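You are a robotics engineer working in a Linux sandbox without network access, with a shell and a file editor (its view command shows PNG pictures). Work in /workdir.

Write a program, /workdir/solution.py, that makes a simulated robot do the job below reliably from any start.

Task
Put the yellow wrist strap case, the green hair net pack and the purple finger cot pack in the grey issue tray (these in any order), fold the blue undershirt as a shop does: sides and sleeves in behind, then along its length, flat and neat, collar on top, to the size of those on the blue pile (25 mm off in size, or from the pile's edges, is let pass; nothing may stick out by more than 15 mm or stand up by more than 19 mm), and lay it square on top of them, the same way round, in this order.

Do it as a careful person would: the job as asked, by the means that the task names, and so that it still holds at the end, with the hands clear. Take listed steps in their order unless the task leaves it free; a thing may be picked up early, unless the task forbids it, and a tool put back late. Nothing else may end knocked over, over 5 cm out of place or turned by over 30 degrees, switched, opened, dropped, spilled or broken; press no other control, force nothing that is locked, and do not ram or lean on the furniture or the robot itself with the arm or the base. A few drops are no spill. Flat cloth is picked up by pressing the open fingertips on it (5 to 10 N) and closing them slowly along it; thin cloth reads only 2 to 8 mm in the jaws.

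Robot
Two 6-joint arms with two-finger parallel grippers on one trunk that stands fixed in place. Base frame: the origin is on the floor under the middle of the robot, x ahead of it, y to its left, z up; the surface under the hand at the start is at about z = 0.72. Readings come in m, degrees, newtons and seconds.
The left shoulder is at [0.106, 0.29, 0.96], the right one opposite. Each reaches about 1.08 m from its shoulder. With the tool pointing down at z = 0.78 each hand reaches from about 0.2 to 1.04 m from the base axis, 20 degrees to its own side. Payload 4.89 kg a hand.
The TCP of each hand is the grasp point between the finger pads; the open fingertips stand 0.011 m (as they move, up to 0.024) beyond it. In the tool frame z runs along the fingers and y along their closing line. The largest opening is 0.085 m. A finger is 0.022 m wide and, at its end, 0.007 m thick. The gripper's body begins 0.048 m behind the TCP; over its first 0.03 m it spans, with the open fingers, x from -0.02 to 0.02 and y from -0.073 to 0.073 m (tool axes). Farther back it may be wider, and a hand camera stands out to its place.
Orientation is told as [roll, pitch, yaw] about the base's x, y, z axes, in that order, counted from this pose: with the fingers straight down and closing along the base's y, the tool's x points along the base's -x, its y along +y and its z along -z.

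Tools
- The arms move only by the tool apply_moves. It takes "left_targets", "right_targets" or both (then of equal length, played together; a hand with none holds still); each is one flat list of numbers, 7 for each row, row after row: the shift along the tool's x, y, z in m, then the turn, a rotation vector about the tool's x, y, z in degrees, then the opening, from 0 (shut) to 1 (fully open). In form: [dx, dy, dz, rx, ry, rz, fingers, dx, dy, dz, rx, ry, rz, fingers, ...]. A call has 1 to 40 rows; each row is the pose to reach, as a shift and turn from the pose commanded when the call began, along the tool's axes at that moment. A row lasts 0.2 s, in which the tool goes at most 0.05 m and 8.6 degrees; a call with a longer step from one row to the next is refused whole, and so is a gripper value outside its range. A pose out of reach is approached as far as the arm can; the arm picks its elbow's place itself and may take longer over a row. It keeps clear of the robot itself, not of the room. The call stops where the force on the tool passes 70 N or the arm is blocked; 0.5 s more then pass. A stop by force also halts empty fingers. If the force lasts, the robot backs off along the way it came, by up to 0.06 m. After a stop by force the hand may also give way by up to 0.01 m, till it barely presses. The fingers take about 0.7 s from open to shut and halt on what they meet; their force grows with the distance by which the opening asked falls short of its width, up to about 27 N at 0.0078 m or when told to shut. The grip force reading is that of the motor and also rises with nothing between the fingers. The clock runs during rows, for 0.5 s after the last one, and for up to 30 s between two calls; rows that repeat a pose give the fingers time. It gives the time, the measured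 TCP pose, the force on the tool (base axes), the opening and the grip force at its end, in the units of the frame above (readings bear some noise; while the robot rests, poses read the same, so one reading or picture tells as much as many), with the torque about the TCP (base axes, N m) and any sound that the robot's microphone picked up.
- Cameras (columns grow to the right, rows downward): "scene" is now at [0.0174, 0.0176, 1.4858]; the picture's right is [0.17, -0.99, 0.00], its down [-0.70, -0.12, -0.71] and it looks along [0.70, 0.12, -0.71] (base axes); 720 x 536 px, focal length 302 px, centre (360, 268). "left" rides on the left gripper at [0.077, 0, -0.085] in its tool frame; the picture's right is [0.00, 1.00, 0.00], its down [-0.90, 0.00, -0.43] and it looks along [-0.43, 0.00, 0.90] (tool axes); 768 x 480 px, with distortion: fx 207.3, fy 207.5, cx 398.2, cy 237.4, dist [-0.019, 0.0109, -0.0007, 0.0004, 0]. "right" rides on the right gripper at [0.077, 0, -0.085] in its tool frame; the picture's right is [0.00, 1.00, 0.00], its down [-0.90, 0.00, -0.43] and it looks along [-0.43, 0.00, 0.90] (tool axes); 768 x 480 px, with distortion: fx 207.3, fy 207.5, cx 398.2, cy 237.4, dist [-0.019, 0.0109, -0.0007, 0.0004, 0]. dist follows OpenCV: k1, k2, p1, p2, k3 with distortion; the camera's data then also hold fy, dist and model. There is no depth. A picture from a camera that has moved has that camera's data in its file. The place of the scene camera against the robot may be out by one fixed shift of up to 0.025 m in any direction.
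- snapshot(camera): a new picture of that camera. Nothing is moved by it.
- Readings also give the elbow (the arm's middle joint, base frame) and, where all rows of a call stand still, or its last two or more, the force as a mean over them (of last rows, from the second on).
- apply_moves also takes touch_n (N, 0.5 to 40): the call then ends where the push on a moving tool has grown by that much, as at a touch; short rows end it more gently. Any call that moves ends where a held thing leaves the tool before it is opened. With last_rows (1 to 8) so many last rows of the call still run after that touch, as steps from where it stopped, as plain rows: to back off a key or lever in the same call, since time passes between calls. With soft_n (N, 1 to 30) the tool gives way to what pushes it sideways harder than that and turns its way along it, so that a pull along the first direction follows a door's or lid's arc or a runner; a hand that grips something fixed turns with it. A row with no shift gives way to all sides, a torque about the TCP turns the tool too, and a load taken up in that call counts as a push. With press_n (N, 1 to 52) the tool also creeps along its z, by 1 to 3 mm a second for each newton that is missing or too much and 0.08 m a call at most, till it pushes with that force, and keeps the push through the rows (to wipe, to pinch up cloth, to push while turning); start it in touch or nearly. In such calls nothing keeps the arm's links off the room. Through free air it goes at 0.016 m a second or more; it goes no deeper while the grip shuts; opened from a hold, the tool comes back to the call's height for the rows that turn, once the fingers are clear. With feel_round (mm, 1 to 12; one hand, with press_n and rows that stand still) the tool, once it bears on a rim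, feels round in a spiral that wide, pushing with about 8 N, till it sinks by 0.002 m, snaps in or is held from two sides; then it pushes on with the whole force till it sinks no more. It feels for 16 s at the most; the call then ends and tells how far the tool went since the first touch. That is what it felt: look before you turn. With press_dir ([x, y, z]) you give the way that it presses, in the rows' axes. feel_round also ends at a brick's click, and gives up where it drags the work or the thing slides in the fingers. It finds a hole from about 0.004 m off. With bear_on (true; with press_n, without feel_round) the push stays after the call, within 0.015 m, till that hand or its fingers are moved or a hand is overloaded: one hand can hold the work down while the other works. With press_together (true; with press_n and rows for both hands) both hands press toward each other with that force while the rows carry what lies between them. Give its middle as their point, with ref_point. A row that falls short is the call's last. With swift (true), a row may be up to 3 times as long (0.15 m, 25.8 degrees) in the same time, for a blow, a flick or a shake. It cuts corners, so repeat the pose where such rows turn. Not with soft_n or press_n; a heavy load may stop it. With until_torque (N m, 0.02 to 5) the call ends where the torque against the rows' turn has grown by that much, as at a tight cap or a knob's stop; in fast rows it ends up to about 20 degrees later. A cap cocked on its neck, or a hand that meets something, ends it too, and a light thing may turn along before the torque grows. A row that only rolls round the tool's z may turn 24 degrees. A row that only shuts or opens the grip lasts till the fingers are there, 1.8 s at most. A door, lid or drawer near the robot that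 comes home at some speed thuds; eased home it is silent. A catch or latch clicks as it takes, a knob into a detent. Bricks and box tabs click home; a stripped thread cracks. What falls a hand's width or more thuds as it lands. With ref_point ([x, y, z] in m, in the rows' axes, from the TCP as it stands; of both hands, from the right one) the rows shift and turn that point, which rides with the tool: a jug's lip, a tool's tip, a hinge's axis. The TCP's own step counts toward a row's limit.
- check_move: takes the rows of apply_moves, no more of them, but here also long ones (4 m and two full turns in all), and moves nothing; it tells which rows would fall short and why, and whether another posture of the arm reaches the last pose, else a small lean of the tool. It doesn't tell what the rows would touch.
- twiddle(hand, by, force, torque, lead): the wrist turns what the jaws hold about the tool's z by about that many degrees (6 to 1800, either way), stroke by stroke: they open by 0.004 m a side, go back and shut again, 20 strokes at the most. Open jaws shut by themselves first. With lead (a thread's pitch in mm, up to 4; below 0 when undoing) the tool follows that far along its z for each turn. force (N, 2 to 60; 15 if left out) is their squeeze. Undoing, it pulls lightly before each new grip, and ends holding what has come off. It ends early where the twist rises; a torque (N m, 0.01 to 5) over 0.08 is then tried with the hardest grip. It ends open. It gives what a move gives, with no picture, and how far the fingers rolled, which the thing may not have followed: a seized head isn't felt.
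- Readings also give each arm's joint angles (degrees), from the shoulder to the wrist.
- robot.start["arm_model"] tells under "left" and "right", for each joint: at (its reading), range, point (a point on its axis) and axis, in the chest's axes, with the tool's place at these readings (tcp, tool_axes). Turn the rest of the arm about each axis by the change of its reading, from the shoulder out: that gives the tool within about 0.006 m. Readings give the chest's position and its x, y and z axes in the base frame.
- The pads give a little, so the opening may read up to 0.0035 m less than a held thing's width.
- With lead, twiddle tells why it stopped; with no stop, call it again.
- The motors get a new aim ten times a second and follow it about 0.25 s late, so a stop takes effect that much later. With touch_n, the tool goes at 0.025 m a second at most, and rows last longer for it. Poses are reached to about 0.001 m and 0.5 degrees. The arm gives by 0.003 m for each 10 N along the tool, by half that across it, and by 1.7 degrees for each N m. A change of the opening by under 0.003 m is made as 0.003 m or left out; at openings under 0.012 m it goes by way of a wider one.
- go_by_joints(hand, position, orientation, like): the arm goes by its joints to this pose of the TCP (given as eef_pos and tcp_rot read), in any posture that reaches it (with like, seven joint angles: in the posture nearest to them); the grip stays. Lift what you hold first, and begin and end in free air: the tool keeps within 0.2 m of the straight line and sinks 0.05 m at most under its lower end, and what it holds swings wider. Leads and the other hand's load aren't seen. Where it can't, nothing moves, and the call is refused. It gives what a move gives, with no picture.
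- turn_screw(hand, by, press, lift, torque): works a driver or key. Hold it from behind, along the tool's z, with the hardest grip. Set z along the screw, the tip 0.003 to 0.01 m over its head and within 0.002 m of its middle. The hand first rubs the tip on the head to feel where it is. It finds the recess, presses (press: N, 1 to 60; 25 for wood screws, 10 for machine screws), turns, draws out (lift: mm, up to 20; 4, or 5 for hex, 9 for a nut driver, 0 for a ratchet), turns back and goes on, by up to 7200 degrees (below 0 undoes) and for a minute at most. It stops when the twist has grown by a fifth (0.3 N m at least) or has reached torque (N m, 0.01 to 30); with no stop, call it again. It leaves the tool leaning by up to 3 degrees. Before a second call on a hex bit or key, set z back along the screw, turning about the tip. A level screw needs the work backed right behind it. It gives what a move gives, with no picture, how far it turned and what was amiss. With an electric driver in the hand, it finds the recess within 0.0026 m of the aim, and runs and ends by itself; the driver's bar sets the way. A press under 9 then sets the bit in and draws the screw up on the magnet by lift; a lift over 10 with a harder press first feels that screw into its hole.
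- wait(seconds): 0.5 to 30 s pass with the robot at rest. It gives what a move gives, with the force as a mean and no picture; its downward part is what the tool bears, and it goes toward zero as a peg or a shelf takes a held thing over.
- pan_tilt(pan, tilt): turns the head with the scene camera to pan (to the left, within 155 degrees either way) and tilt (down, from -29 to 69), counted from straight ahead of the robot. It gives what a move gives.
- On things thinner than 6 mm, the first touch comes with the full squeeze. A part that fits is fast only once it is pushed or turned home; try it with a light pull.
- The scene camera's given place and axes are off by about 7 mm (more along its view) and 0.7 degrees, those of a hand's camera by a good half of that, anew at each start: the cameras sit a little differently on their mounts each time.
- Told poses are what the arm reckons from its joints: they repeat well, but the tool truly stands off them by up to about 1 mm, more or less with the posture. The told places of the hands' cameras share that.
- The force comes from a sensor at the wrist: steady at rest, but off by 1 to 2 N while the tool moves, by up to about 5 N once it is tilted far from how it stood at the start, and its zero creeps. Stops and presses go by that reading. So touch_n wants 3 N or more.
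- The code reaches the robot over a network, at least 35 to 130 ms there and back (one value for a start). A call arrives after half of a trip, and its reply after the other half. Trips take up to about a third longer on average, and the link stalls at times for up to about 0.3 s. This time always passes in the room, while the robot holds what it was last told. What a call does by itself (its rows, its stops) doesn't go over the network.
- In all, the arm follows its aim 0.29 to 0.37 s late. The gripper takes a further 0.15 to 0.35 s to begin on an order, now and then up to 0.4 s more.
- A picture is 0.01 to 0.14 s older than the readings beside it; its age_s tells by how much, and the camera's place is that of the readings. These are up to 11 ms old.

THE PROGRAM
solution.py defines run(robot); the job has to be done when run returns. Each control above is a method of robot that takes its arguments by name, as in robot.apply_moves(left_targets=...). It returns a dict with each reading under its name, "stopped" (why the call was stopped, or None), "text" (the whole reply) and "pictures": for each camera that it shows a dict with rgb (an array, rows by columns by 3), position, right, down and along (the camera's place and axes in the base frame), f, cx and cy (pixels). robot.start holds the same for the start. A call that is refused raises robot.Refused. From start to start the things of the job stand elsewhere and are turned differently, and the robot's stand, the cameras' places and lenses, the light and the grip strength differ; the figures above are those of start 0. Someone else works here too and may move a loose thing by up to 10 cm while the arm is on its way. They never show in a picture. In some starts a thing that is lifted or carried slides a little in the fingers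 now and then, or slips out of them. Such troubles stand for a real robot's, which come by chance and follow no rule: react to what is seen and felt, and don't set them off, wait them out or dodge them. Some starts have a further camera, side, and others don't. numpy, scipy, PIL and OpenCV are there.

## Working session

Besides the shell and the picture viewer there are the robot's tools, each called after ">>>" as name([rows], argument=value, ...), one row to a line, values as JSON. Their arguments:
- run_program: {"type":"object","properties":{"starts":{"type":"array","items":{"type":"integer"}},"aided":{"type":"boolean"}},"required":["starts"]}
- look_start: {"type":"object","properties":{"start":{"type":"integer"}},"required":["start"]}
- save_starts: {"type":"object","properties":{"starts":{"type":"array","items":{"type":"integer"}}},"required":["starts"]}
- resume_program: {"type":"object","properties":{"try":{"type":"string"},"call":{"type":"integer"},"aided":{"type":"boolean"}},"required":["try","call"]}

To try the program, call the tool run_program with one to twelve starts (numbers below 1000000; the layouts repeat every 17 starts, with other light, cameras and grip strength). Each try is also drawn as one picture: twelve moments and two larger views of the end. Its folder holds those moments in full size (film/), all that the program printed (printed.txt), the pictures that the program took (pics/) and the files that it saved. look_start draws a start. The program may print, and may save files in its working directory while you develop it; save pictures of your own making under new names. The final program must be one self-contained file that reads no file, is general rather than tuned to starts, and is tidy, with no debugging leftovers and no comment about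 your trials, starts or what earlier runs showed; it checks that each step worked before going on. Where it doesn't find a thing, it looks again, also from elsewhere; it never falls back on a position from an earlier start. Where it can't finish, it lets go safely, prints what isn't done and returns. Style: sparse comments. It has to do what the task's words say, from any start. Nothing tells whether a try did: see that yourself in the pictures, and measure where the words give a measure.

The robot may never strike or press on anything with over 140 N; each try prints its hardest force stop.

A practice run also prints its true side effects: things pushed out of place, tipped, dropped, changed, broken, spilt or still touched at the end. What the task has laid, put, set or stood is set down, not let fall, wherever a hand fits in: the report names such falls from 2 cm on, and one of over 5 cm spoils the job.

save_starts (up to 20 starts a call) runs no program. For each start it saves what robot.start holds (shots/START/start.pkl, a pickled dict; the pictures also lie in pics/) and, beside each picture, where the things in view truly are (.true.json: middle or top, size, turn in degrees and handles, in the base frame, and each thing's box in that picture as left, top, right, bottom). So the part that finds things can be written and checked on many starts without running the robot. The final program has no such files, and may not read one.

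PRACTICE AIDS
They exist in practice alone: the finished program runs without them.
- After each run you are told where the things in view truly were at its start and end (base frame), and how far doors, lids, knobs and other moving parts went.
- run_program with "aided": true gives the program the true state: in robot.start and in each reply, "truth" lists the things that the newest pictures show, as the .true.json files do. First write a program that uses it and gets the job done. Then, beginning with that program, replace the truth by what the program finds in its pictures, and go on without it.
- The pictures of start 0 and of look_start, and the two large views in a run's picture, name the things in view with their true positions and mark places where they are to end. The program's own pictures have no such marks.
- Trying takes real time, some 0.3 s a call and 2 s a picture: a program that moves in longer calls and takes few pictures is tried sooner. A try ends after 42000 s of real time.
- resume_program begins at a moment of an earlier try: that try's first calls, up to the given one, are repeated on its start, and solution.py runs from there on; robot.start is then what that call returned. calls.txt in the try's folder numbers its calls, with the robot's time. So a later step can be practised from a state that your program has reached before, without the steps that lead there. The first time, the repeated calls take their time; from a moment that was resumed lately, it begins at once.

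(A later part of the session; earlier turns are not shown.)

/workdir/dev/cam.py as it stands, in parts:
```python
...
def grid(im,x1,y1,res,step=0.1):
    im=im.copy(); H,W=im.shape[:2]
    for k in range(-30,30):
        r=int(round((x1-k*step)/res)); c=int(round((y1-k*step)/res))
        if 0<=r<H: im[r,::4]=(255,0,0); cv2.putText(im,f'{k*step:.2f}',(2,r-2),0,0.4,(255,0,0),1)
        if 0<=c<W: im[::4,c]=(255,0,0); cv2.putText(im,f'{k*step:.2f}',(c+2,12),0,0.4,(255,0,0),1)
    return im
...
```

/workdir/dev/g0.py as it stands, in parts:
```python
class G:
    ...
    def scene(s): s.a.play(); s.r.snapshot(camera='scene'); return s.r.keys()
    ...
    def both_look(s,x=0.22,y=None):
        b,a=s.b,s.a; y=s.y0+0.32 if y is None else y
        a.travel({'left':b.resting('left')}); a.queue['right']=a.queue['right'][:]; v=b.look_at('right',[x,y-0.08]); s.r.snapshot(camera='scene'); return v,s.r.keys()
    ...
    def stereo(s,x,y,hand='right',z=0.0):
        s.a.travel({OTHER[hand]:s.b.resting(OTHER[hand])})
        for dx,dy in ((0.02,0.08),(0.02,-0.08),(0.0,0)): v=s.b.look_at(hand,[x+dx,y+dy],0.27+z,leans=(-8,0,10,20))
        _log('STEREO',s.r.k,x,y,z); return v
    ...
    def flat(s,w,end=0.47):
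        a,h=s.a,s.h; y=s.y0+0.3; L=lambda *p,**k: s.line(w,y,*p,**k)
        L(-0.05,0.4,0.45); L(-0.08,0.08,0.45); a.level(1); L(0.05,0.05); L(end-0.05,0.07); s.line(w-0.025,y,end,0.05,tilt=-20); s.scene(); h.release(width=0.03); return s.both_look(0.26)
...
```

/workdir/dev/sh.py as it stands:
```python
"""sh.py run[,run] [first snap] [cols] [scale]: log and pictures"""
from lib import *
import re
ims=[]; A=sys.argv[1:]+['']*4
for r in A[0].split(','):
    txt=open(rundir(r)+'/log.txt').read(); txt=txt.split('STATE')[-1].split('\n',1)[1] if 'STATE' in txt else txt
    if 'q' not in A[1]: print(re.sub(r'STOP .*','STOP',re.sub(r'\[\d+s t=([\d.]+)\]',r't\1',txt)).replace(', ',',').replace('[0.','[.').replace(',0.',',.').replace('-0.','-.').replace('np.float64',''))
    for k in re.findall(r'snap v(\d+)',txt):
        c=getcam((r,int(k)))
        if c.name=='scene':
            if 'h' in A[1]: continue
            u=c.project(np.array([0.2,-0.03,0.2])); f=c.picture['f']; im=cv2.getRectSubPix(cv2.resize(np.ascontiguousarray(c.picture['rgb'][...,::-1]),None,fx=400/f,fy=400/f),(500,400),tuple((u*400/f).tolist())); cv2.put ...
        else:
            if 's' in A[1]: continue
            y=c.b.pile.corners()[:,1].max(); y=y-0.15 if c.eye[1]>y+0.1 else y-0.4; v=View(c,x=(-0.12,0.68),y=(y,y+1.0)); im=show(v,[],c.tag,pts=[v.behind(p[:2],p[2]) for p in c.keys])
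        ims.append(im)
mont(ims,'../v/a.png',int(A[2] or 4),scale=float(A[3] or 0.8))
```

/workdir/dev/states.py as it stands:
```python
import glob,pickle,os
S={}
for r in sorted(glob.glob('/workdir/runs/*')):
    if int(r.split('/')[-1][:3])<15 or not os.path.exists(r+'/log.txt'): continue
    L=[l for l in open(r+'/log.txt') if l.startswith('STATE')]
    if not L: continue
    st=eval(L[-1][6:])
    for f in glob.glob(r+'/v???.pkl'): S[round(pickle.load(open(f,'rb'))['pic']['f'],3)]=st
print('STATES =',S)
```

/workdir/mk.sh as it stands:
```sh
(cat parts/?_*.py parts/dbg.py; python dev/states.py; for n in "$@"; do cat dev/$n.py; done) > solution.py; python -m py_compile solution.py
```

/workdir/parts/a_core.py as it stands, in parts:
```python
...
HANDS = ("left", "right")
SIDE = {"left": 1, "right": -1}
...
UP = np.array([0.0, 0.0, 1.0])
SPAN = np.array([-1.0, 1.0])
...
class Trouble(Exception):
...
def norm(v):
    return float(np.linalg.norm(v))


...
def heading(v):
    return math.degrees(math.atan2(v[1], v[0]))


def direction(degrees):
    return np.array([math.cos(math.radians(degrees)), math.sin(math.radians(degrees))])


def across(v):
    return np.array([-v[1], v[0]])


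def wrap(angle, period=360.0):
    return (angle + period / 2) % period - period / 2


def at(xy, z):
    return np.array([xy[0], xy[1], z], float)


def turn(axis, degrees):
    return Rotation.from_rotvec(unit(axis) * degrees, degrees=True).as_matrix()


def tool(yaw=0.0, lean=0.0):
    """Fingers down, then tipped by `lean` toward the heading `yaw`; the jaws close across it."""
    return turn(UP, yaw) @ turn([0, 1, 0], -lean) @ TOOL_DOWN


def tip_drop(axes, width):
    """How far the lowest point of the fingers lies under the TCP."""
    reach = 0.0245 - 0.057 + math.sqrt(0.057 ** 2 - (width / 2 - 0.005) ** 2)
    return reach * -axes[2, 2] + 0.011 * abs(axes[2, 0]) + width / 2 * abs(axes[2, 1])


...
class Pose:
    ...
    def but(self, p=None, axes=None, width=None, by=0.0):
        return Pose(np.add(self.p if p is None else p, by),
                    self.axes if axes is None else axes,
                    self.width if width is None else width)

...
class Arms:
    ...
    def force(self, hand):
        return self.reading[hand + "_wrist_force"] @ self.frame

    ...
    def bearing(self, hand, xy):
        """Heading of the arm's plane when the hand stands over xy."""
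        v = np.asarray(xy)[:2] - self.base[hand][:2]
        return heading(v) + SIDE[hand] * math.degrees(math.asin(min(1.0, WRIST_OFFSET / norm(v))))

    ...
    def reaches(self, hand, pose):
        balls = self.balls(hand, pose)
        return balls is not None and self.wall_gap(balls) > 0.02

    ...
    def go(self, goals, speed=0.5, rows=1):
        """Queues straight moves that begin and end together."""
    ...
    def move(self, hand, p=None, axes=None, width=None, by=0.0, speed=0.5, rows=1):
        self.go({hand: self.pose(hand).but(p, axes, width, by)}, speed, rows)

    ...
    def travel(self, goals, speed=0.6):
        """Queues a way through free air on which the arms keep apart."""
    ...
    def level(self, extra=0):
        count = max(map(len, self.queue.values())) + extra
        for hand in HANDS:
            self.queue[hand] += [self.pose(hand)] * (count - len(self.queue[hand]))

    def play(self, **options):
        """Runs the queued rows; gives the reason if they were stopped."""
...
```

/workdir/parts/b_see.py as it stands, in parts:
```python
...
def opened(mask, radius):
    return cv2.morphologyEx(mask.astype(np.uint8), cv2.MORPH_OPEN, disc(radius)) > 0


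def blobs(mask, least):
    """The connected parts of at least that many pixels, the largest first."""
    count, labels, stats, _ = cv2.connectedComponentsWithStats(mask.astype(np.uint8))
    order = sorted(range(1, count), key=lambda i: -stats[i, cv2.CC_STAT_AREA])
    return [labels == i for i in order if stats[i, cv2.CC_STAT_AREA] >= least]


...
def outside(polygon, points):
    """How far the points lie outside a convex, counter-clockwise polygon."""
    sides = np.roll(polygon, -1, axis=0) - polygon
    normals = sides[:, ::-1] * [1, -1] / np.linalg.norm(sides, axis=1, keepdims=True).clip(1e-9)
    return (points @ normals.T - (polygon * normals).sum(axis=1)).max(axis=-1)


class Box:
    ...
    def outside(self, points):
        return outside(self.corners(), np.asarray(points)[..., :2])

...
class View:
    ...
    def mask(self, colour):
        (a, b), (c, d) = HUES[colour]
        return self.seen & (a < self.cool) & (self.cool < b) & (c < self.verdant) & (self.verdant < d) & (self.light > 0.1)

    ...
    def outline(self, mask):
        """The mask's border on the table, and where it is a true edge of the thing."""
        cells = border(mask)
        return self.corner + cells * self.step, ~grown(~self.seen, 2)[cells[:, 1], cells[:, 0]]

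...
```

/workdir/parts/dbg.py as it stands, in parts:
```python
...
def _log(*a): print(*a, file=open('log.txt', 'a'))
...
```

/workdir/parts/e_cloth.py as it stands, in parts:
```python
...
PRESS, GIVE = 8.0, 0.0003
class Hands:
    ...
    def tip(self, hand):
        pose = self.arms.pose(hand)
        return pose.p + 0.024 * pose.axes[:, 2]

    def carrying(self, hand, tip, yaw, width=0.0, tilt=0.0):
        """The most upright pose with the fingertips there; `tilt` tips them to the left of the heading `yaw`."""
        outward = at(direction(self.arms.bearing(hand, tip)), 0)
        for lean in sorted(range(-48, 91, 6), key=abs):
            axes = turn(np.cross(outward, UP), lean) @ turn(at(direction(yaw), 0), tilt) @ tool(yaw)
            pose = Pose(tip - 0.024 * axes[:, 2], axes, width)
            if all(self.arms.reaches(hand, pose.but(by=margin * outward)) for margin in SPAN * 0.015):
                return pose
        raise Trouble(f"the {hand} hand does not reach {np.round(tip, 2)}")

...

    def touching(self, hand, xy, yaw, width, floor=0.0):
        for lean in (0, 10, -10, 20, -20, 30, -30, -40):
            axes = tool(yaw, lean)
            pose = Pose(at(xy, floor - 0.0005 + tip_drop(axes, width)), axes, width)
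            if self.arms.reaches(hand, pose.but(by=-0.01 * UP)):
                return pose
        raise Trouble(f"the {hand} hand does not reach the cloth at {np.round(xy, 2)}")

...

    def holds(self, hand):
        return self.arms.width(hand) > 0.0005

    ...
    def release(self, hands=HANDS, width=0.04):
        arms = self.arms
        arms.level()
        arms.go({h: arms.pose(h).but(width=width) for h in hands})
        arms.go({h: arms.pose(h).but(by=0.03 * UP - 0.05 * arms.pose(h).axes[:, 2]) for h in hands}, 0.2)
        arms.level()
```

```bash
cd /workdir/dev && python sh.py 022_21 "" 4 0.8 && cp ../v/a.png ../v/b.png && python st.py 022_21
```

```text
#1 t163.0 21 |l [.469,.283,.073] F[.3,-.4,-.4] w0.0032 |r [.471,-.293,.074] F[-.2,-.4,.2] w0.0044 
  snap v001 scene [[.425,-.251,.014],[.072,-.251,.013],[-.0,.227,.001],[.284,.163,.012],[.374,.32,.015]] top 0.782
#2 t168.1 14 |l [.099,.371,.331] F[.8,.1,.0] w0.0851 |r [.191,-.068,.368] F[-.5,-.2,.6] w0.0847 
  snap v002 right [[.425,-.253,.007],[.072,-.251,.013],[-.0,.227,.001],[.284,.163,.013],[.373,.324,.002]] top 0.762
  snap v003 scene [[.425,-.253,.007],[.072,-.251,.013],[-.0,.227,.001],[.284,.163,.013],[.373,.324,.002]] top 0.762
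g5 [[ 0.02266253  0.19914226]
 [ 0.03280994 -.23953227]] [.236 0.234] [.21333747 0.20119006]
#3 t170.6 8 |l [.021,.201,.025] F[-.2,.6,7.1] w0.0352 |r [.035,-.241,.025] F[.3,.3,8.3] w0.0355 
#4 t172.9 1 |l [.021,.201,.027] F[.6,-.8,7.9] w0.0021 |r [.035,-.241,.026] F[.9,.3,8.8] w0.0044 
#5 t175.3 8 |l [-.18,.198,.05] F[1.3,.2,-.2] w0.0021 |r [-.162,-.238,.048] F[.3,-.3,.3] w0.004 
  snap v004 scene [[.201,-.247,.007],[-.139,-.265,.019],[-.19,.22,.026],[.061,.163,.013],[.146,.324,.002]] top 0.761
#6 t178.4 8 |l [.054,.2,.215] F[.3,-.2,-.2] w0.0021 |r [.056,-.24,.205] F[-.1,-1.0,.2] w0.004 
  snap v005 scene [[.201,-.247,.007],[.05,-.271,.157],[.044,.219,.19],[.061,.163,.013],[.147,.324,.002]] top 0.922
#7 t181.4 7 |l [.241,.201,.053] F[-.1,.2,-.2] w0.0021 |r [.231,-.242,.054] F[.4,.0,.0] w0.004 
  snap v006 scene [[.202,-.247,.007],[.195,-.272,.026],[.217,.22,.04],[.061,.163,.013],[.148,.325,.002]] top 0.767
#8 t186.4 14 |l [.099,.371,.331] F[.7,-.2,.1] w0.0851 |r [.111,-.067,.369] F[-.5,-.1,-.4] w0.0851 
  snap v007 right [[.202,-.247,.007],[.19,-.272,.015],[.216,.221,.033],[.061,.163,.012],[.148,.325,.002]] top 0.763
  snap v008 scene [[.202,-.247,.007],[.19,-.272,.015],[.216,.221,.033],[.061,.163,.012],[.148,.325,.002]] top 0.763
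#9 t188.4 5 |l [.098,.371,.33] F[.7,.1,.0] w0.0851 |r [.211,.199,.183] F[.5,-.2,.0] w0.0851 
  snap v009 right [[.202,-.247,.007],[.19,-.272,.015],[.216,.221,.033],[.061,.163,.012],[.148,.325,.002]] top 0.763
#10 t189.9 3 |l [.098,.371,.331] F[.4,.0,-.3] w0.0851 |r [.236,.039,.174] F[.6,-.7,.2] w0.0851 
  snap v010 right [[.202,-.247,.007],[.19,-.272,.015],[.216,.221,.033],[.061,.163,.012],[.148,.325,.002]] top 0.763
#11 t191.1 2 |l [.099,.37,.33] F[.7,-.4,-.1] w0.0851 |r [.215,.119,.174] F[.9,.3,.1] w0.0851 
  snap v011 right [[.202,-.247,.007],[.19,-.272,.015],[.216,.221,.033],[.061,.163,.012],[.148,.325,.002]] top 0.763
STEREO 11 0.16 0.12 0.0
```

View /workdir/v/b.png

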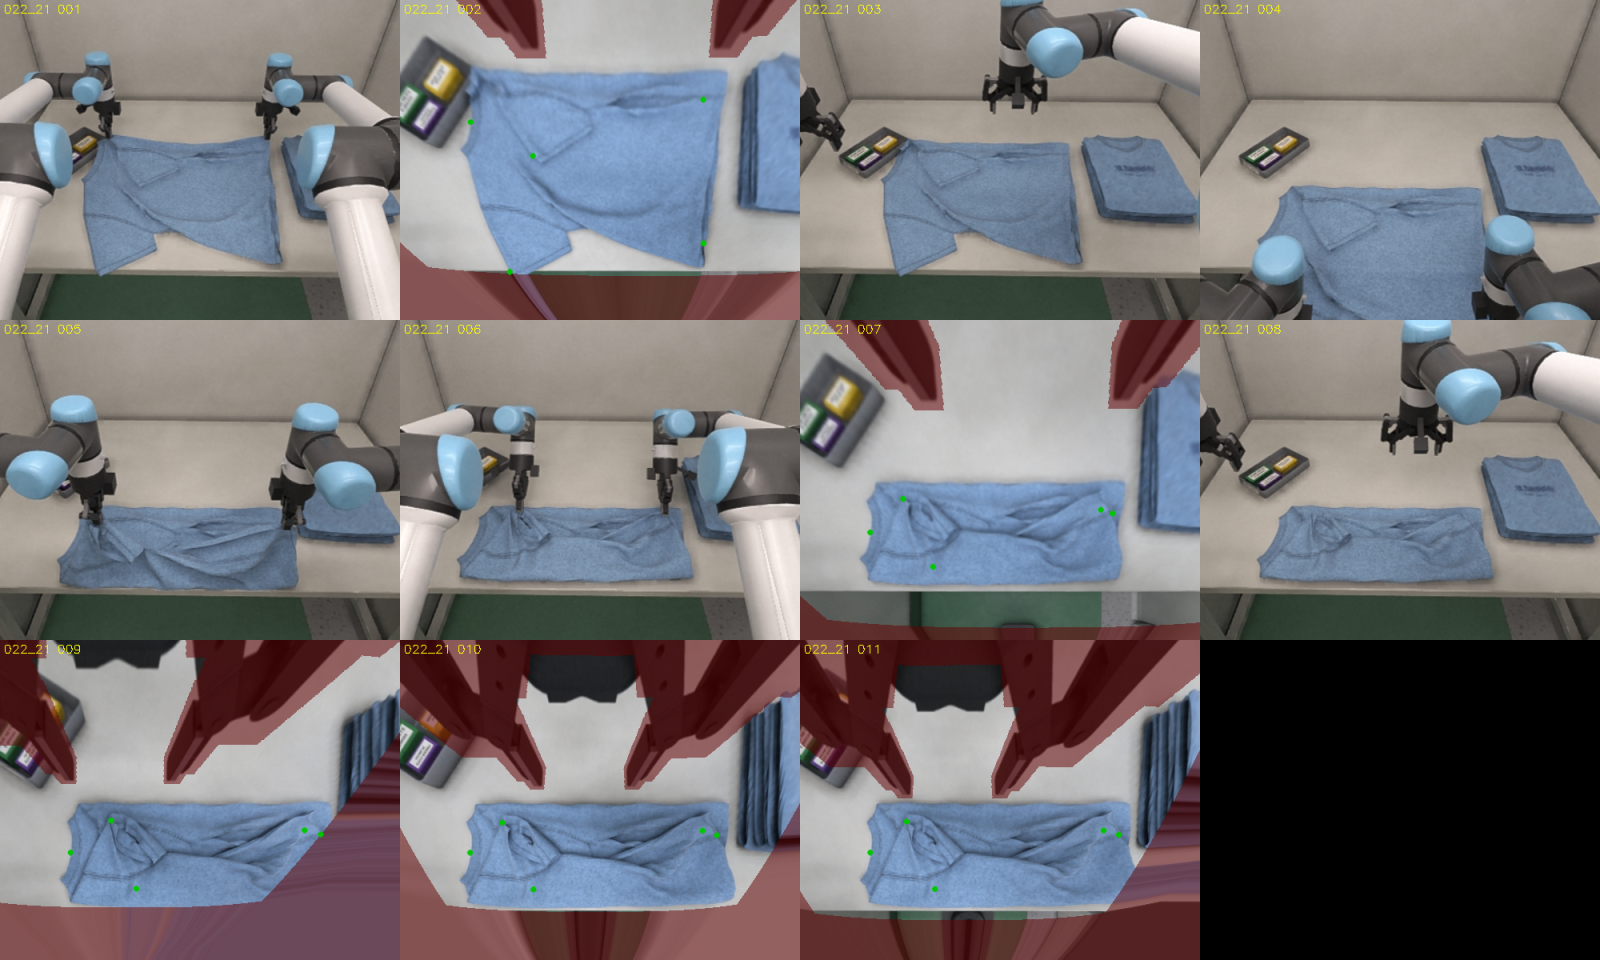

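```bash
cd /workdir && python - <<'E'
s=open('parts/e_cloth.py').read()
old=s[s.index("    def touching(self"):s.index("    def holds(")]
new='''    def touching(self, hand, xy, yaw, width, floor=0.0, tilt=0.0):
        for lean in (0, 10, -10, 20, -20, 30, -30, -40):
            axes = turn(at(direction(yaw), 0), tilt) @ tool(yaw, lean)
            pose = Pose(at(xy - 0.02 * axes[:2, 2], floor - 0.0005 + tip_drop(axes, width)), axes, width)
            if self.arms.reaches(hand, pose.but(by=-0.01 * UP)):
                return pose
        raise Trouble(f"the {hand} hand does not reach the cloth at {np.round(xy, 2)}")

    def astride(self, hand, edge, inward, yaw, depth, thickness, floor=0.0, gap=0.015):
        """One fingertip on the cloth, `depth` inside its edge, the other one on the table outside."""
        tilt = math.degrees(thickness / (depth + gap)) * np.sign(direction(yaw + 90) @ inward)
        return self.touching(hand, edge + inward * (depth - gap) / 2, yaw, depth + gap, floor, tilt)

    def pinch(self, poses, sweeps=None):
        """Presses the open fingertips on the cloth and shuts them; gives the hands that hold some."""
        arms = self.arms
        arms.travel({h: pose.but(by=0.08 * UP) for h, pose in poses.items()})
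        arms.go({h: pose.but(by=0.008 * UP) for h, pose in poses.items()}, 0.16)
        arms.go(poses)
        for _ in range(5):
            arms.play()
            missing = {h: PRESS - arms.force(h)[2] for h in poses}
            if max(missing.values()) < 3:
                break
            arms.go({h: arms.pose(h).but(by=-GIVE * missing[h] * UP) for h in poses})
        pressed = {h: arms.pose(h).but(by=-GIVE * missing[h] * UP) for h in poses}
        for shut in (0.18, 0.36, 0.54, 0.72, 1.0) if sweeps else (1.0,):
            for hand, pose in pressed.items():
                width = pose.width * (1 - shut)
                rise = tip_drop(pose.axes, width) - tip_drop(pose.axes, pose.width)
                arms.move(hand, pose.p + at(sweeps[hand] * shut * pose.width / 2 if sweeps else (0, 0), rise), width=width)
        arms.level(3 if sweeps else 0)
        arms.play()
        return [h for h in poses if self.holds(h)]

'''
open('parts/e_cloth.py','w').write(s.replace(old,new))
E
cat > dev/f3.py <<'E'
@logged
def run(robot):
    g=G(robot); h=g.h; a=g.a; Y=np.array([0,1.])
    assert len(h.pinch({'left':h.touching('left',np.array([0.2,0.292]),-90,0.035),'right':h.astride('right',np.array([0.2,-0.281]),Y,0,0.028,0.002)},{'left':0*Y,'right':Y}))==2
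    w=0.55; y=g.y0+0.3; g.line(w,y,0.2,0.2,0.4); g.line(w,y,0.15,0.52,0.45); g.scene(); g.line(0.575,y,0.15,0.52); g.scene()
    g.flat(0.575)
E
python - <<'E'
s=open('/workdir/parts/e_cloth.py').read()
old=s[s.index("    def carrying(self"):s.index("    def touching(")]
new='''    def carrying(self, hand, tip, yaw, width=0.0, tilt=(0.0, 0.0)):
        """The most upright pose with the fingertips there; `tilt` tips them that way by that many degrees."""
        outward = direction(self.arms.bearing(hand, tip))
        for lean in sorted(range(-48, 91, 6), key=abs):
            way = lean * outward + tilt
            axes = turn(at(-across(way), 0), norm(way)) @ tool(yaw)
            pose = Pose(tip - 0.024 * axes[:, 2], axes, width)
            if all(self.arms.reaches(hand, pose.but(by=at(margin * outward, 0))) for margin in SPAN * 0.015):
                return pose
        raise Trouble(f"the {hand} hand does not reach {np.round(tip, 2)}")

    def yaw(self, hand):
        x, y, _ = self.arms.pose(hand).axes.T
        return heading([y[1] - x[0], -y[0] - x[1]])

    def carry(self, left, right, speed=0.24, tilt=0.0):
        """Queues a move of both hands, their jaws square to the line between them and tipped forward."""
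        line = heading(np.subtract(right, left))
        self.arms.go({h: self.carrying(h, np.array(tip), self.yaw(h) + wrap(line - self.yaw(h), 90),
                                       tilt=tilt * direction(line + 90)) for h, tip in zip(HANDS, (left, right))}, speed)

'''
open('/workdir/parts/e_cloth.py','w').write(s.replace(old,new))
E
sh mk.sh g0 f3; python dev/dry.py 016_21 5 100 | tail -8
```

```text
wall 11:29:15
0.453, -0.298, 0.035], [0.228, 0.107, 0.006], [-0.022, 0.156, 0.0], [0.319, 0.33, 0.002]] top 0.767
```

>>> resume_program(try="016_start21", call=99, aided=true)

```text
start 21: the program ran to its end; ended at 168 s after 12 calls; force stops 0; side effects: none; picture: runs/023_start21/film.png
truly, at the start (base frame, m): yellow wrist strap case middle [0.678, 0.432, 0.733], turned -84.0 degrees; tray top [0.888, 0.401, 0.724], turned -123.0 degrees; green hair net pack middle [0.568, 0.374, 0.735], turned -91.0 degrees; purple finger cot pack middle [0.488, 0.367, 0.735], turned 80.0 degrees; blue undershirt middle [0.69, -0.026, 0.759], its own corners (two of the hem, then the upper outer ends) [[0.561, 0.005, 0.722], [0.642, -0.012, 0.722], [0.684, -0.096, 0.721], [0.598, 0.086, 0.721]], the middle of its top edge [0.811, -0.023, 0.722], 14% lying open; grey issue tray middle [0.888, 0.401, 0.737], turned -123.0 degrees
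truly, at the end (base frame, m): yellow wrist strap case middle [0.922, 0.375, 0.737], turned -33.0 degrees; tray top [0.888, 0.4, 0.724], turned -123.0 degrees; green hair net pack middle [0.858, 0.448, 0.739], turned -33.0 degrees; purple finger cot pack middle [0.828, 0.399, 0.739], turned 146.0 degrees; blue undershirt middle [0.74, 0.014, 0.725], its own corners (two of the hem, then the upper outer ends) [[0.875, -0.342, 0.722], [0.568, -0.246, 0.724], [0.46, 0.204, 0.721], [0.73, 0.16, 0.728]], the middle of its top edge [0.834, 0.305, 0.722], 76% lying open
wall 11:29:23
```

```bash
cd /workdir/dev && python sh.py 023_21 "" 3 1
```

```text
#1 t151.0 9 |l [.2,.292,.025] F[-.4,.3,5.9] w0.0352 |r [.2,-.274,.024] F[-2.3,-.9,6.8] w0.0435 
#2 t153.2 8 |l [.201,.292,.026] F[1.3,-.4,6.6] w0.0032 |r [.201,-.253,.027] F[-.6,-3.1,12.2] w0.0047 
#3 t156.1 7 |l [.151,.269,.544] F[.5,-.8,-.7] w0.0032 |r [.151,-.283,.543] F[-.6,.3,-.6] w0.0025 
  snap v001 scene [[.156,-.309,.475],[.15,-.286,.122],[.187,.209,.037],[.116,.178,.3],[.153,.299,.408]] top 1.253
#4 t157.9 1 |l [.15,.28,.544] F[.5,-.6,-.7] w0.0032 |r [.151,-.294,.543] F[.2,.3,-1.2] w0.0025 
  snap v002 scene [[.156,-.32,.475],[.159,-.283,.122],[.182,.204,.04],[.108,.168,.309],[.152,.307,.408]] top 1.253
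#5 t163.7 21 |l [.47,.269,.075] F[.2,.1,-.4] w0.0032 |r [.47,-.28,.073] F[.1,-.6,-.2] w0.0025 
  snap v003 scene [[.422,-.314,.004],[.108,-.246,.005],[-.0,.204,.001],[.27,.16,.008],[.374,.302,.015]] top 0.783
#6 t168.0 13 |l [.099,.37,.33] F[.5,-.1,.0] w0.0851 |r [.19,-.066,.37] F[-.7,.0,.1] w0.0851 
  snap v004 right [[.415,-.342,.002],[.108,-.246,.004],[-.0,.204,.001],[.27,.16,.008],[.374,.305,.002]] top 0.749
  snap v005 scene [[.415,-.342,.002],[.108,-.246,.004],[-.0,.204,.001],[.27,.16,.008],[.374,.305,.002]] top 0.749
```

View /workdir/v/a.png

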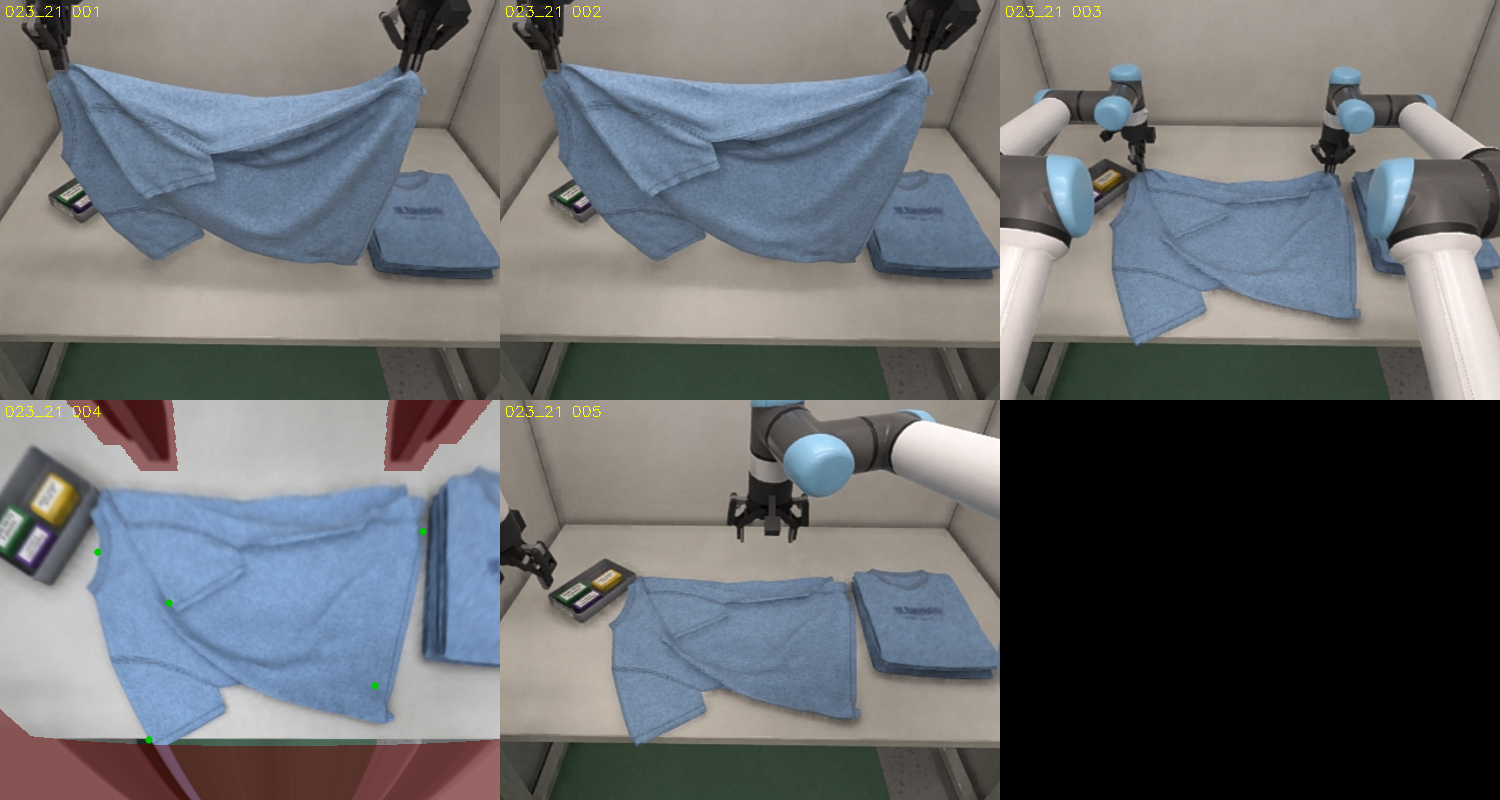

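```bash
cd /workdir && cat >> dev/g0.py <<'E'
    def shirt(s,v):
        m=blobs(opened(v.mask('blue'),2)&(s.b.pile.outside(v.grid)>0.015)&(v.grid[...,0]>-0.06),100)[0]; return v.outline(m)[0]
    def g5(s,v):
        a,h=s.a,s.h; p=s.shirt(v); X=np.array([1.,0])
        iS=(p@direction(175)).argmax(); q=p[(abs(np.linalg.norm(p-p[iS],axis=1)-0.035)<0.003)]; S=q[q[:,1].argmax()]; nS=direction(-45)
        iH=(p@direction(235)).argmax(); q=p[(abs(np.linalg.norm(p-p[iH],axis=1)-0.025)<0.003)]; Hc=q[q[:,1].argmax()]
        assert len(h.pinch({'left':h.astride('left',S,nS,45,0.03,0.002,gap=0.012),'right':h.astride('right',Hc,X,90,0.03,0.002,gap=0.012)}))==2
        S,Hc=h.tip('left')[:2],h.tip('right')[:2]
        far=lambda y: p[abs(p[:,1]-y)<0.02][:,0].max()-0.004; xs=np.array([far(S[1]),far(Hc[1]+0.05)])-0.275; P=np.array([S,Hc]); d=xs-P[:,0]; _log('g5',P,xs,d)
        M=lambda f,zf,z0,tilt,dx=0: h.carry(*[[0.03+dx+f*d[i],P[i,1],z0+zf*d[i]] for i in (0,1)],0.2,tilt)
        h.carry(at(S,0.02)-[0.02,0,0],at(Hc,0.02)-[0.02,0,0],0.2,20); M(-1,0,0.02,20); M(-0.5,0.6,0.02,10); M(0.1,0.85,0.01,0); s.scene(); M(0.65,0.55,0.02,-20); M(1,0,0.025,-40,-0.005); s.scene(); h.release(width=0.03); return s.both_look(0.18)
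E
cat > dev/f3.py <<'E'
@logged
def run(robot):
    g=G(robot); h=g.h; a=g.a
    assert len(h.pinch({'left':h.touching('left',np.array([0.2,0.29]),-90,0.05),'right':h.touching('right',np.array([0.2,-0.258]),90,0.08)}))==2
    w=0.56; y=g.y0+0.3; g.line(w,y,0.2,0.2,0.4); g.line(0.59,y,0.15,0.52,0.45); g.scene()
    g.g5(g.flat(0.59,0.46)[0]); g.stereo(0.16,0.12)
E
sh mk.sh g0 f3; python dev/dry.py 016_21 5 100 | tail -8
```

```text
  File "<string>", line 422, in __init__
Trouble: the right camera does not see the table

 in look
  File "<string>", line 422, in __init__
Trouble: the right camera does not see the table
```

>>> resume_program(try="016_start21", call=99, aided=true)

```text
start 21: the program ran to its end; ended at 179 s after 19 calls; force stops 0; side effects: undershirt is still touched; picture: runs/024_start21/film.png
truly, at the start (base frame, m): yellow wrist strap case middle [0.678, 0.432, 0.733], turned -84.0 degrees; tray top [0.888, 0.401, 0.724], turned -123.0 degrees; green hair net pack middle [0.568, 0.374, 0.735], turned -91.0 degrees; purple finger cot pack middle [0.488, 0.367, 0.735], turned 80.0 degrees; blue undershirt middle [0.69, -0.026, 0.759], its own corners (two of the hem, then the upper outer ends) [[0.561, 0.005, 0.722], [0.642, -0.012, 0.722], [0.684, -0.096, 0.721], [0.598, 0.086, 0.721]], the middle of its top edge [0.811, -0.023, 0.722], 14% lying open; grey issue tray middle [0.888, 0.401, 0.737], turned -123.0 degrees
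truly, at the end (base frame, m): yellow wrist strap case middle [0.922, 0.375, 0.737], turned -33.0 degrees; tray top [0.888, 0.4, 0.724], turned -123.0 degrees; green hair net pack middle [0.858, 0.448, 0.739], turned -33.0 degrees; purple finger cot pack middle [0.828, 0.399, 0.739], turned 146.0 degrees; blue undershirt middle [0.614, 0.21, 0.739], its own corners (two of the hem, then the upper outer ends) [[0.602, 0.059, 0.747], [0.76, 0.062, 0.737], [0.542, 0.349, 0.77], [0.632, 0.322, 0.726]], the middle of its top edge [0.766, 0.304, 0.722], 29% lying open; grey issue tray middle [0.888, 0.4, 0.737], turned -123.0 degrees
wall 11:32:35
solution.py", line 918, in both_look
    a.travel({'left':b.resting('left')}); a.queue['right']=a.queue['right'][:]; v=b.look_at('right',[x,y-0.08]); s.r.snapshot(camera='scene'); return v,s.r.keys()
                                                                                  ~~~~~~~~~^^^^^^^^^^^^^^^^^^^^
  File "solution.py", line 572, in look_at
    self.arms.play()
    ~~~~~~~~~~~~~~^^
  File "solution.py", line 246, in play
    raise Trouble("a move is out of reach or brings the arms too close together")
<run_path>.Trouble: a move is out of reach or brings the arms too close together
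```

```bash
cd /workdir/dev && sed -i "s/^        c=getcam((r,int(k)))/        c=getcam((r,int(k)))\n        if any(f'STEREO {int(k)+i} ' in txt for i in (0,1,2)): continue/; s/if 'q' not in A\[1\]: print(re.sub(r'STOP .\*','STOP',re.sub(/if 'q' not in A[1]: print(re.sub(r'STOP .*','STOP',brief(/" sh.py && sed -i "s/^ims=\[\]; A=/def brief(a,b,t):\n    out=[]; last=None\n    for l in re.sub(a,b,t).split('\\\\n'):\n        if l.count('w0.08')==2 and 'STOP' not in l: continue\n        if 'snap v' in l:\n            if l[18:]==last or len(l)<20: continue\n            last=l[18:]\n        out.append(l)\n    return '\\\\n'.join(out)\nims=[]; A=/" sh.py && python sh.py 024_21 "" 4 0.8 && cp ../v/a.png ../v/b.png && python st.py 024_21
```

```text
#1 t151.6 9 |l [.2,.289,.023] F[-.9,.2,6.4] w0.0507 |r [.201,-.256,.016] F[-.3,-.5,13.2] w0.0808 
#2 t153.5 1 |l [.201,.29,.026] F[.3,-.2,6.7] w0.004 |r [.2,-.256,.027] F[.9,.1,3.2] w0.0388 
#3 t154.6 7 |l [.2,.279,.155] F[.7,-.5,-1.1] w0.004 |r [.201,-.276,.155] F[-.1,-.2,-.5] w0.0 STOP
  snap v001 scene [[.139,-.216,.012],[.464,-.266,.034],[.215,.114,.064],[.058,.231,.01],[.242,.328,.047]] top 0.873
#4 t159.9 23 |l [.46,.275,.076] F[.4,-.2,-.1] w0.004 |r [.46,-.288,.074] F[.0,-.9,.0] w0.0 
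  snap v002 scene [[.058,.06,.012],[.429,.109,.017],[.021,.351,.019],[.26,.332,.006],[.395,.333,.002]] top 0.792
  snap v003 right [[.058,.06,.012],[.429,.109,.017],[.021,.351,.019],[.259,.333,.006],[.392,.336,.004]] top 0.785
#6 t167.6 9 |l [.056,.364,.024] F[-.3,-.7,6.9] w0.0428 |r [.039,.05,.026] F[-.9,-.2,2.9] w0.0424 
#7 t168.4 1 |l [.056,.364,.024] F[-.4,-.5,6.7] w0.0428 |r [.039,.05,.025] F[-.6,-.5,4.2] w0.0424 
#8 t169.2 1 |l [.056,.364,.024] F[-.2,-.7,8.6] w0.0428 |r [.039,.05,.025] F[-.5,-.5,4.7] w0.0424 
#9 t170.1 1 |l [.056,.364,.024] F[.0,-.9,8.7] w0.0428 |r [.039,.05,.025] F[-.1,-.6,6.5] w0.0428 
#10 t171.5 1 |l [.057,.364,.028] F[1.8,-.7,10.2] w0.0044 |r [.04,.051,.028] F[1.3,.3,10.3] w0.0036 
g5 [[.0564986 0.3635014]
 [.0411904 0.05     ]] [.101 0.163] [.0445014 0.1218096]
#11 t175.8 14 |l [.034,.364,.072] F[.5,.5,.2] w0.0036 |r [.04,.049,.139] F[-.6,-.3,.0] w0.0032 
  snap v005 scene [[.041,.058,.114],[.298,.061,.017],[.024,.346,.072],[.172,.322,.006],[.306,.304,.002]] top 0.858
#12 t178.6 6 |l [.084,.366,.042] F[-.4,.8,-.1] w0.0036 |r [.16,.054,.047] F[.9,.2,.9] w0.0032 
  snap v006 scene [[.142,.059,.027],[.3,.062,.017],[.082,.349,.05],[.172,.322,.006],[.306,.304,.002]] top 0.781
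Traceback (most recent call last):
  File "solution.py",line 901,in run
    try: f(robot)
         ~^^^^^^^
  File "solution.py",line 982,in run
    g.g5(g.flat(0.59,.46)[0]); g.stereo(0.16,.12)
    ~~~~^^^^^^^^^^^^^^^^^^^^^^
  File "solution.py",line 976,in g5
    h.carry(at(S,.02)-[.02,0,0],at(Hc,.02)-[.02,0,0],.2,20); M(-1,0,.02,20); M(-.5,.6,.02,10); M(0.1,.85,.01,0); s.scene(); M(0.65,.55,.02,-20); M(1,0,.025,-40,-.005); s.scene(); h.release(width=0.03); return s.both_look(0.18)
                                                                                                                                                                                                                                ~~~~~~~~~~~^^^^^^
  File "solution.py",line 918,in both_look
    a.travel({'left':b.resting('left')}); a.queue['right']=a.queue['right'][:]; v=b.look_at('right',[x,y-.08]); s.r.snapshot(camera='scene'); return v,s.r.keys()
                                                                                  ~~~~~~~~~^^^^^^^^^^^^^^^^^^^^
  File "solution.py",line 572,in look_at
    self.arms.play()
    ~~~~~~~~~~~~~~^^
  File "solution.py",line 246,in play
    raise Trouble("a move is out of reach or brings the arms too close together")
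<run_path>.Trouble: a move is out of reach or brings the arms too close together

Traceback (most recent call last):
  File "/workdir/dev/st.py", line 20, in <module>
    mont(ims,'../v/a.png',4,scale=1)
    ~~~~^^^^^^^^^^^^^^^^^^^^^^^^^^^^
  File "/workdir/dev/mont.py", line 10, in mont
    H=max(i.shape[0] for i in ims); W=max(i.shape[1] for i in ims); rows=-(-len(ims)//cols)
ValueError: max() iterable argument is empty
```

View /workdir/v/b.png

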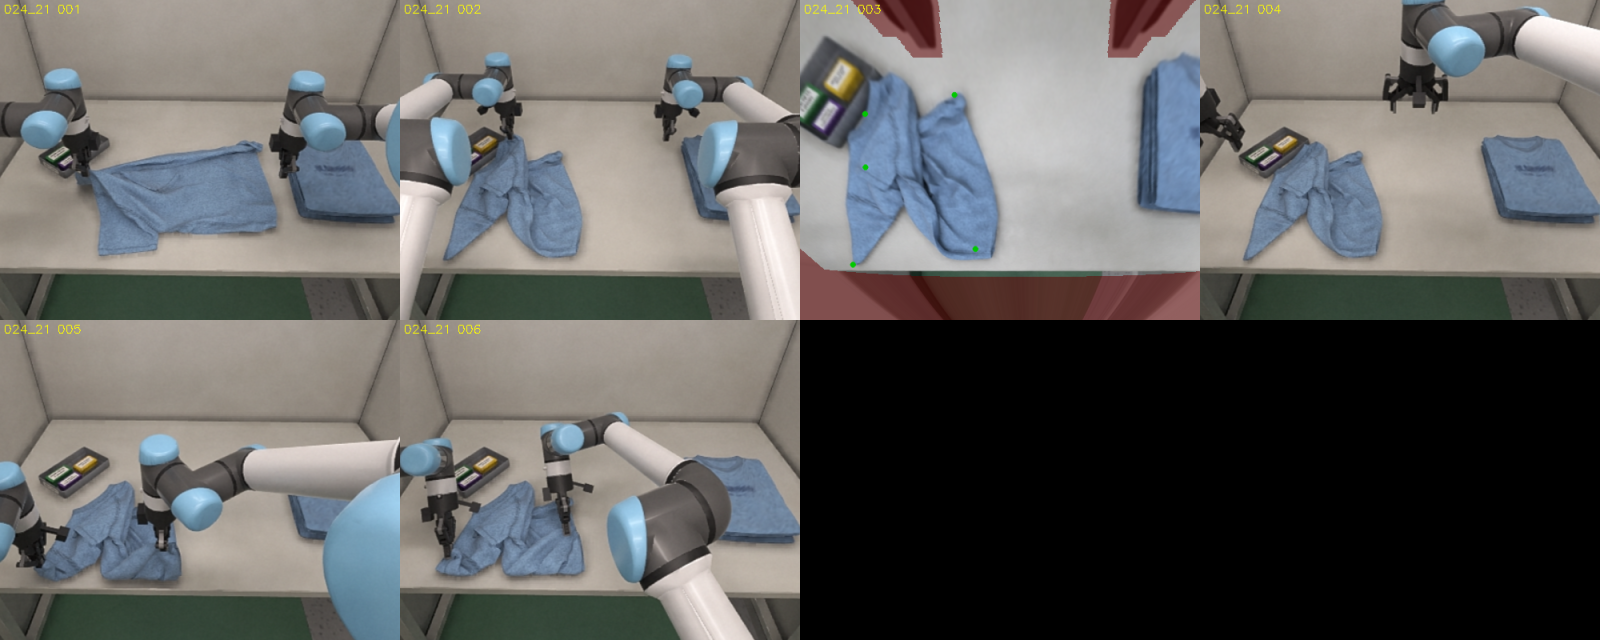

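```bash
cd /workdir && grep STOP runs/024_start21/log.txt | cut -c 150-; cat > dev/f3.py <<'E'
@logged
def run(robot):
    g=G(robot); h=g.h; a=g.a
    def test(specs,rows,**kw):
        poses={k:h.touching(k,np.array(xy),-90*SIDE[k],w) for k,(xy,w,F,end) in specs.items()}; _log('TEST',specs,rows,kw)
        a.travel({k:p.but(by=0.06*UP) for k,p in poses.items()}); a.go({k:p.but(by=0.008*UP) for k,p in poses.items()},0.16); a.go(poses); a.play()
        P={k:a.pose(k).but(by=-GIVE*(specs[k][2]-a.force(k)[2])*UP) for k in poses}
        for f in np.linspace(0,1,rows+1)[1:]:
            for k,p in P.items():
                w=p.width+(specs[k][3]-p.width)*f; a.move(k,p.p+UP*(0 if kw else tip_drop(p.axes,w)-tip_drop(p.axes,p.width)),width=w)
        a.level(2); a.play(**kw); a.go({k:a.pose(k).but(by=0.1*UP) for k in poses},0.2); a.level(1); a.play()
        a.go({k:a.pose(k).but(by=-0.085*UP) for k in poses},0.25); h.release(list(poses))
    test({'left':([0.2,0.22],0.06,8,0),'right':([0.15,-0.2],0.08,8,0)},10)
    test({'left':([0.08,0.13],0.045,20,0),'right':([0.32,-0.24],0.06,8,0.001)},10)
    test({'left':([0.3,0.25],0.04,8,0),'right':([0.2,-0.08],0.06,8,0)},12,press_n=8)
    g.scene()
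E
sh mk.sh g0 f3; python dev/dry.py 023_21 5 100 | tail -8; tail -1 runs/023_start21/calls.txt
```

```text
ng left the tool; the comma
wall 11:38:44
[0.108, -0.246, 0.004], [-0.0, 0.204, 0.001], [0.27, 0.16, 0.008], [0.374, 0.305, 0.002]] top 0.749

111 168.2 s snapshot
```

>>> resume_program(try="023_start21", call=111, aided=true)

```text
start 21: the program ran to its end; ended at 217 s after 12 calls; force stops 0; side effects: none; picture: runs/025_start21/film.png
truly, at the start (base frame, m): yellow wrist strap case middle [0.678, 0.432, 0.733], turned -84.0 degrees; tray top [0.888, 0.401, 0.724], turned -123.0 degrees; green hair net pack middle [0.568, 0.374, 0.735], turned -91.0 degrees; purple finger cot pack middle [0.488, 0.367, 0.735], turned 80.0 degrees; blue undershirt middle [0.69, -0.026, 0.759], its own corners (two of the hem, then the upper outer ends) [[0.561, 0.005, 0.722], [0.642, -0.012, 0.722], [0.684, -0.096, 0.721], [0.598, 0.086, 0.721]], the middle of its top edge [0.811, -0.023, 0.722], 14% lying open; grey issue tray middle [0.888, 0.401, 0.737], turned -123.0 degrees
truly, at the end (base frame, m): yellow wrist strap case middle [0.922, 0.375, 0.737], turned -33.0 degrees; tray top [0.888, 0.4, 0.724], turned -123.0 degrees; green hair net pack middle [0.858, 0.448, 0.739], turned -33.0 degrees; purple finger cot pack middle [0.828, 0.399, 0.739], turned 146.0 degrees; blue undershirt middle [0.699, 0.009, 0.732], its own corners (two of the hem, then the upper outer ends) [[0.755, -0.312, 0.722], [0.577, -0.2, 0.739], [0.485, 0.137, 0.721], [0.67, 0.15, 0.755]], the middle of its top edge [0.775, 0.297, 0.738], 49% lying open; grey issue tray middle [0.888, 0.4, 0.737], turned -123.0 degrees; folded blue undershirt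 middle [0.786, -0.487, 0.769], turned -92.0 degrees; folded blue undershirt middle [0.797, -0.486, 0.729], turned -93.0 degrees; folded blue undershirt middle [0.803, -0.488, 0.749], turned -91.0 degrees
wall 11:41:14
```

```bash
cd /workdir/dev && python sh.py 025_21 "" 4 0.8
```

```text
TEST {'left': ([.2,.22],.06,8,0),'right': ([.15,-.2],.08,8,0)} 10 {}
#1 t171.2 8 |l [.201,.22,.021] F[.4,.5,6.5] w0.0608 |r [.15,-.199,.015] F[-.4,-.8,9.7] w0.08 
#2 t180.9 12 |l [.201,.22,.027] F[.5,.1,6.9] w0.0055 |r [.151,-.199,.027] F[.2,-.3,7.4] w0.008 
#3 t182.4 4 |l [.2,.22,.124] F[.8,-.2,-.7] w0.0051 |r [.15,-.199,.124] F[.0,-.4,-.4] w0.0047 
TEST {'left': ([.08,.13],.045,20,0),'right': ([.32,-.24],.06,8,.001)} 10 {}
#4 t185.6 10 |l [.08,.13,.024] F[.9,.1,4.4] w0.0456 |r [.32,-.239,.021] F[-1.7,-.7,7.9] w0.0604 
#5 t196.0 12 |l [.082,.13,.026] F[2.0,.6,13.2] w0.0025 |r [.32,-.238,.027] F[-.2,-.3,7.1] w0.0036 
#6 t197.4 4 |l [.08,.13,.12] F[.8,.0,-.7] w0.0025 |r [.32,-.239,.123] F[.1,-.1,-.7] w0.0036 
TEST {'left': ([.3,.25],.04,8,0),'right': ([.2,-.08],.06,8,0)} 12 {'press_n': 8}
#7 t202.2 11 |l [.3,.25,.024] F[.0,.2,4.1] w0.0405 |r [.2,-.078,.021] F[.0,.6,7.3] w0.0608 
#8 t213.0 14 press_n=8 |l [.301,.25,.026] F[-1.4,-.1,8.6] w0.0025 |r [.2,-.079,.027] F[-.9,-.5,7.2] w0.0072 
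#9 t214.5 4 |l [.3,.25,.123] F[.7,-.2,-.5] w0.0025 |r [.2,-.079,.123] F[.7,.5,-.5] w0.0068 
#10 t216.8 5 |l [.3,.25,.117] F[.5,.2,-.2] w0.0405 |r [.199,-.079,.118] F[-.1,-.7,-.3] w0.0395 
  snap v001 scene [[.295,-.312,.002],[.117,-.2,.019],[.025,.137,.001],[.21,.15,.035],[.315,.297,.018]] top 0.777
```

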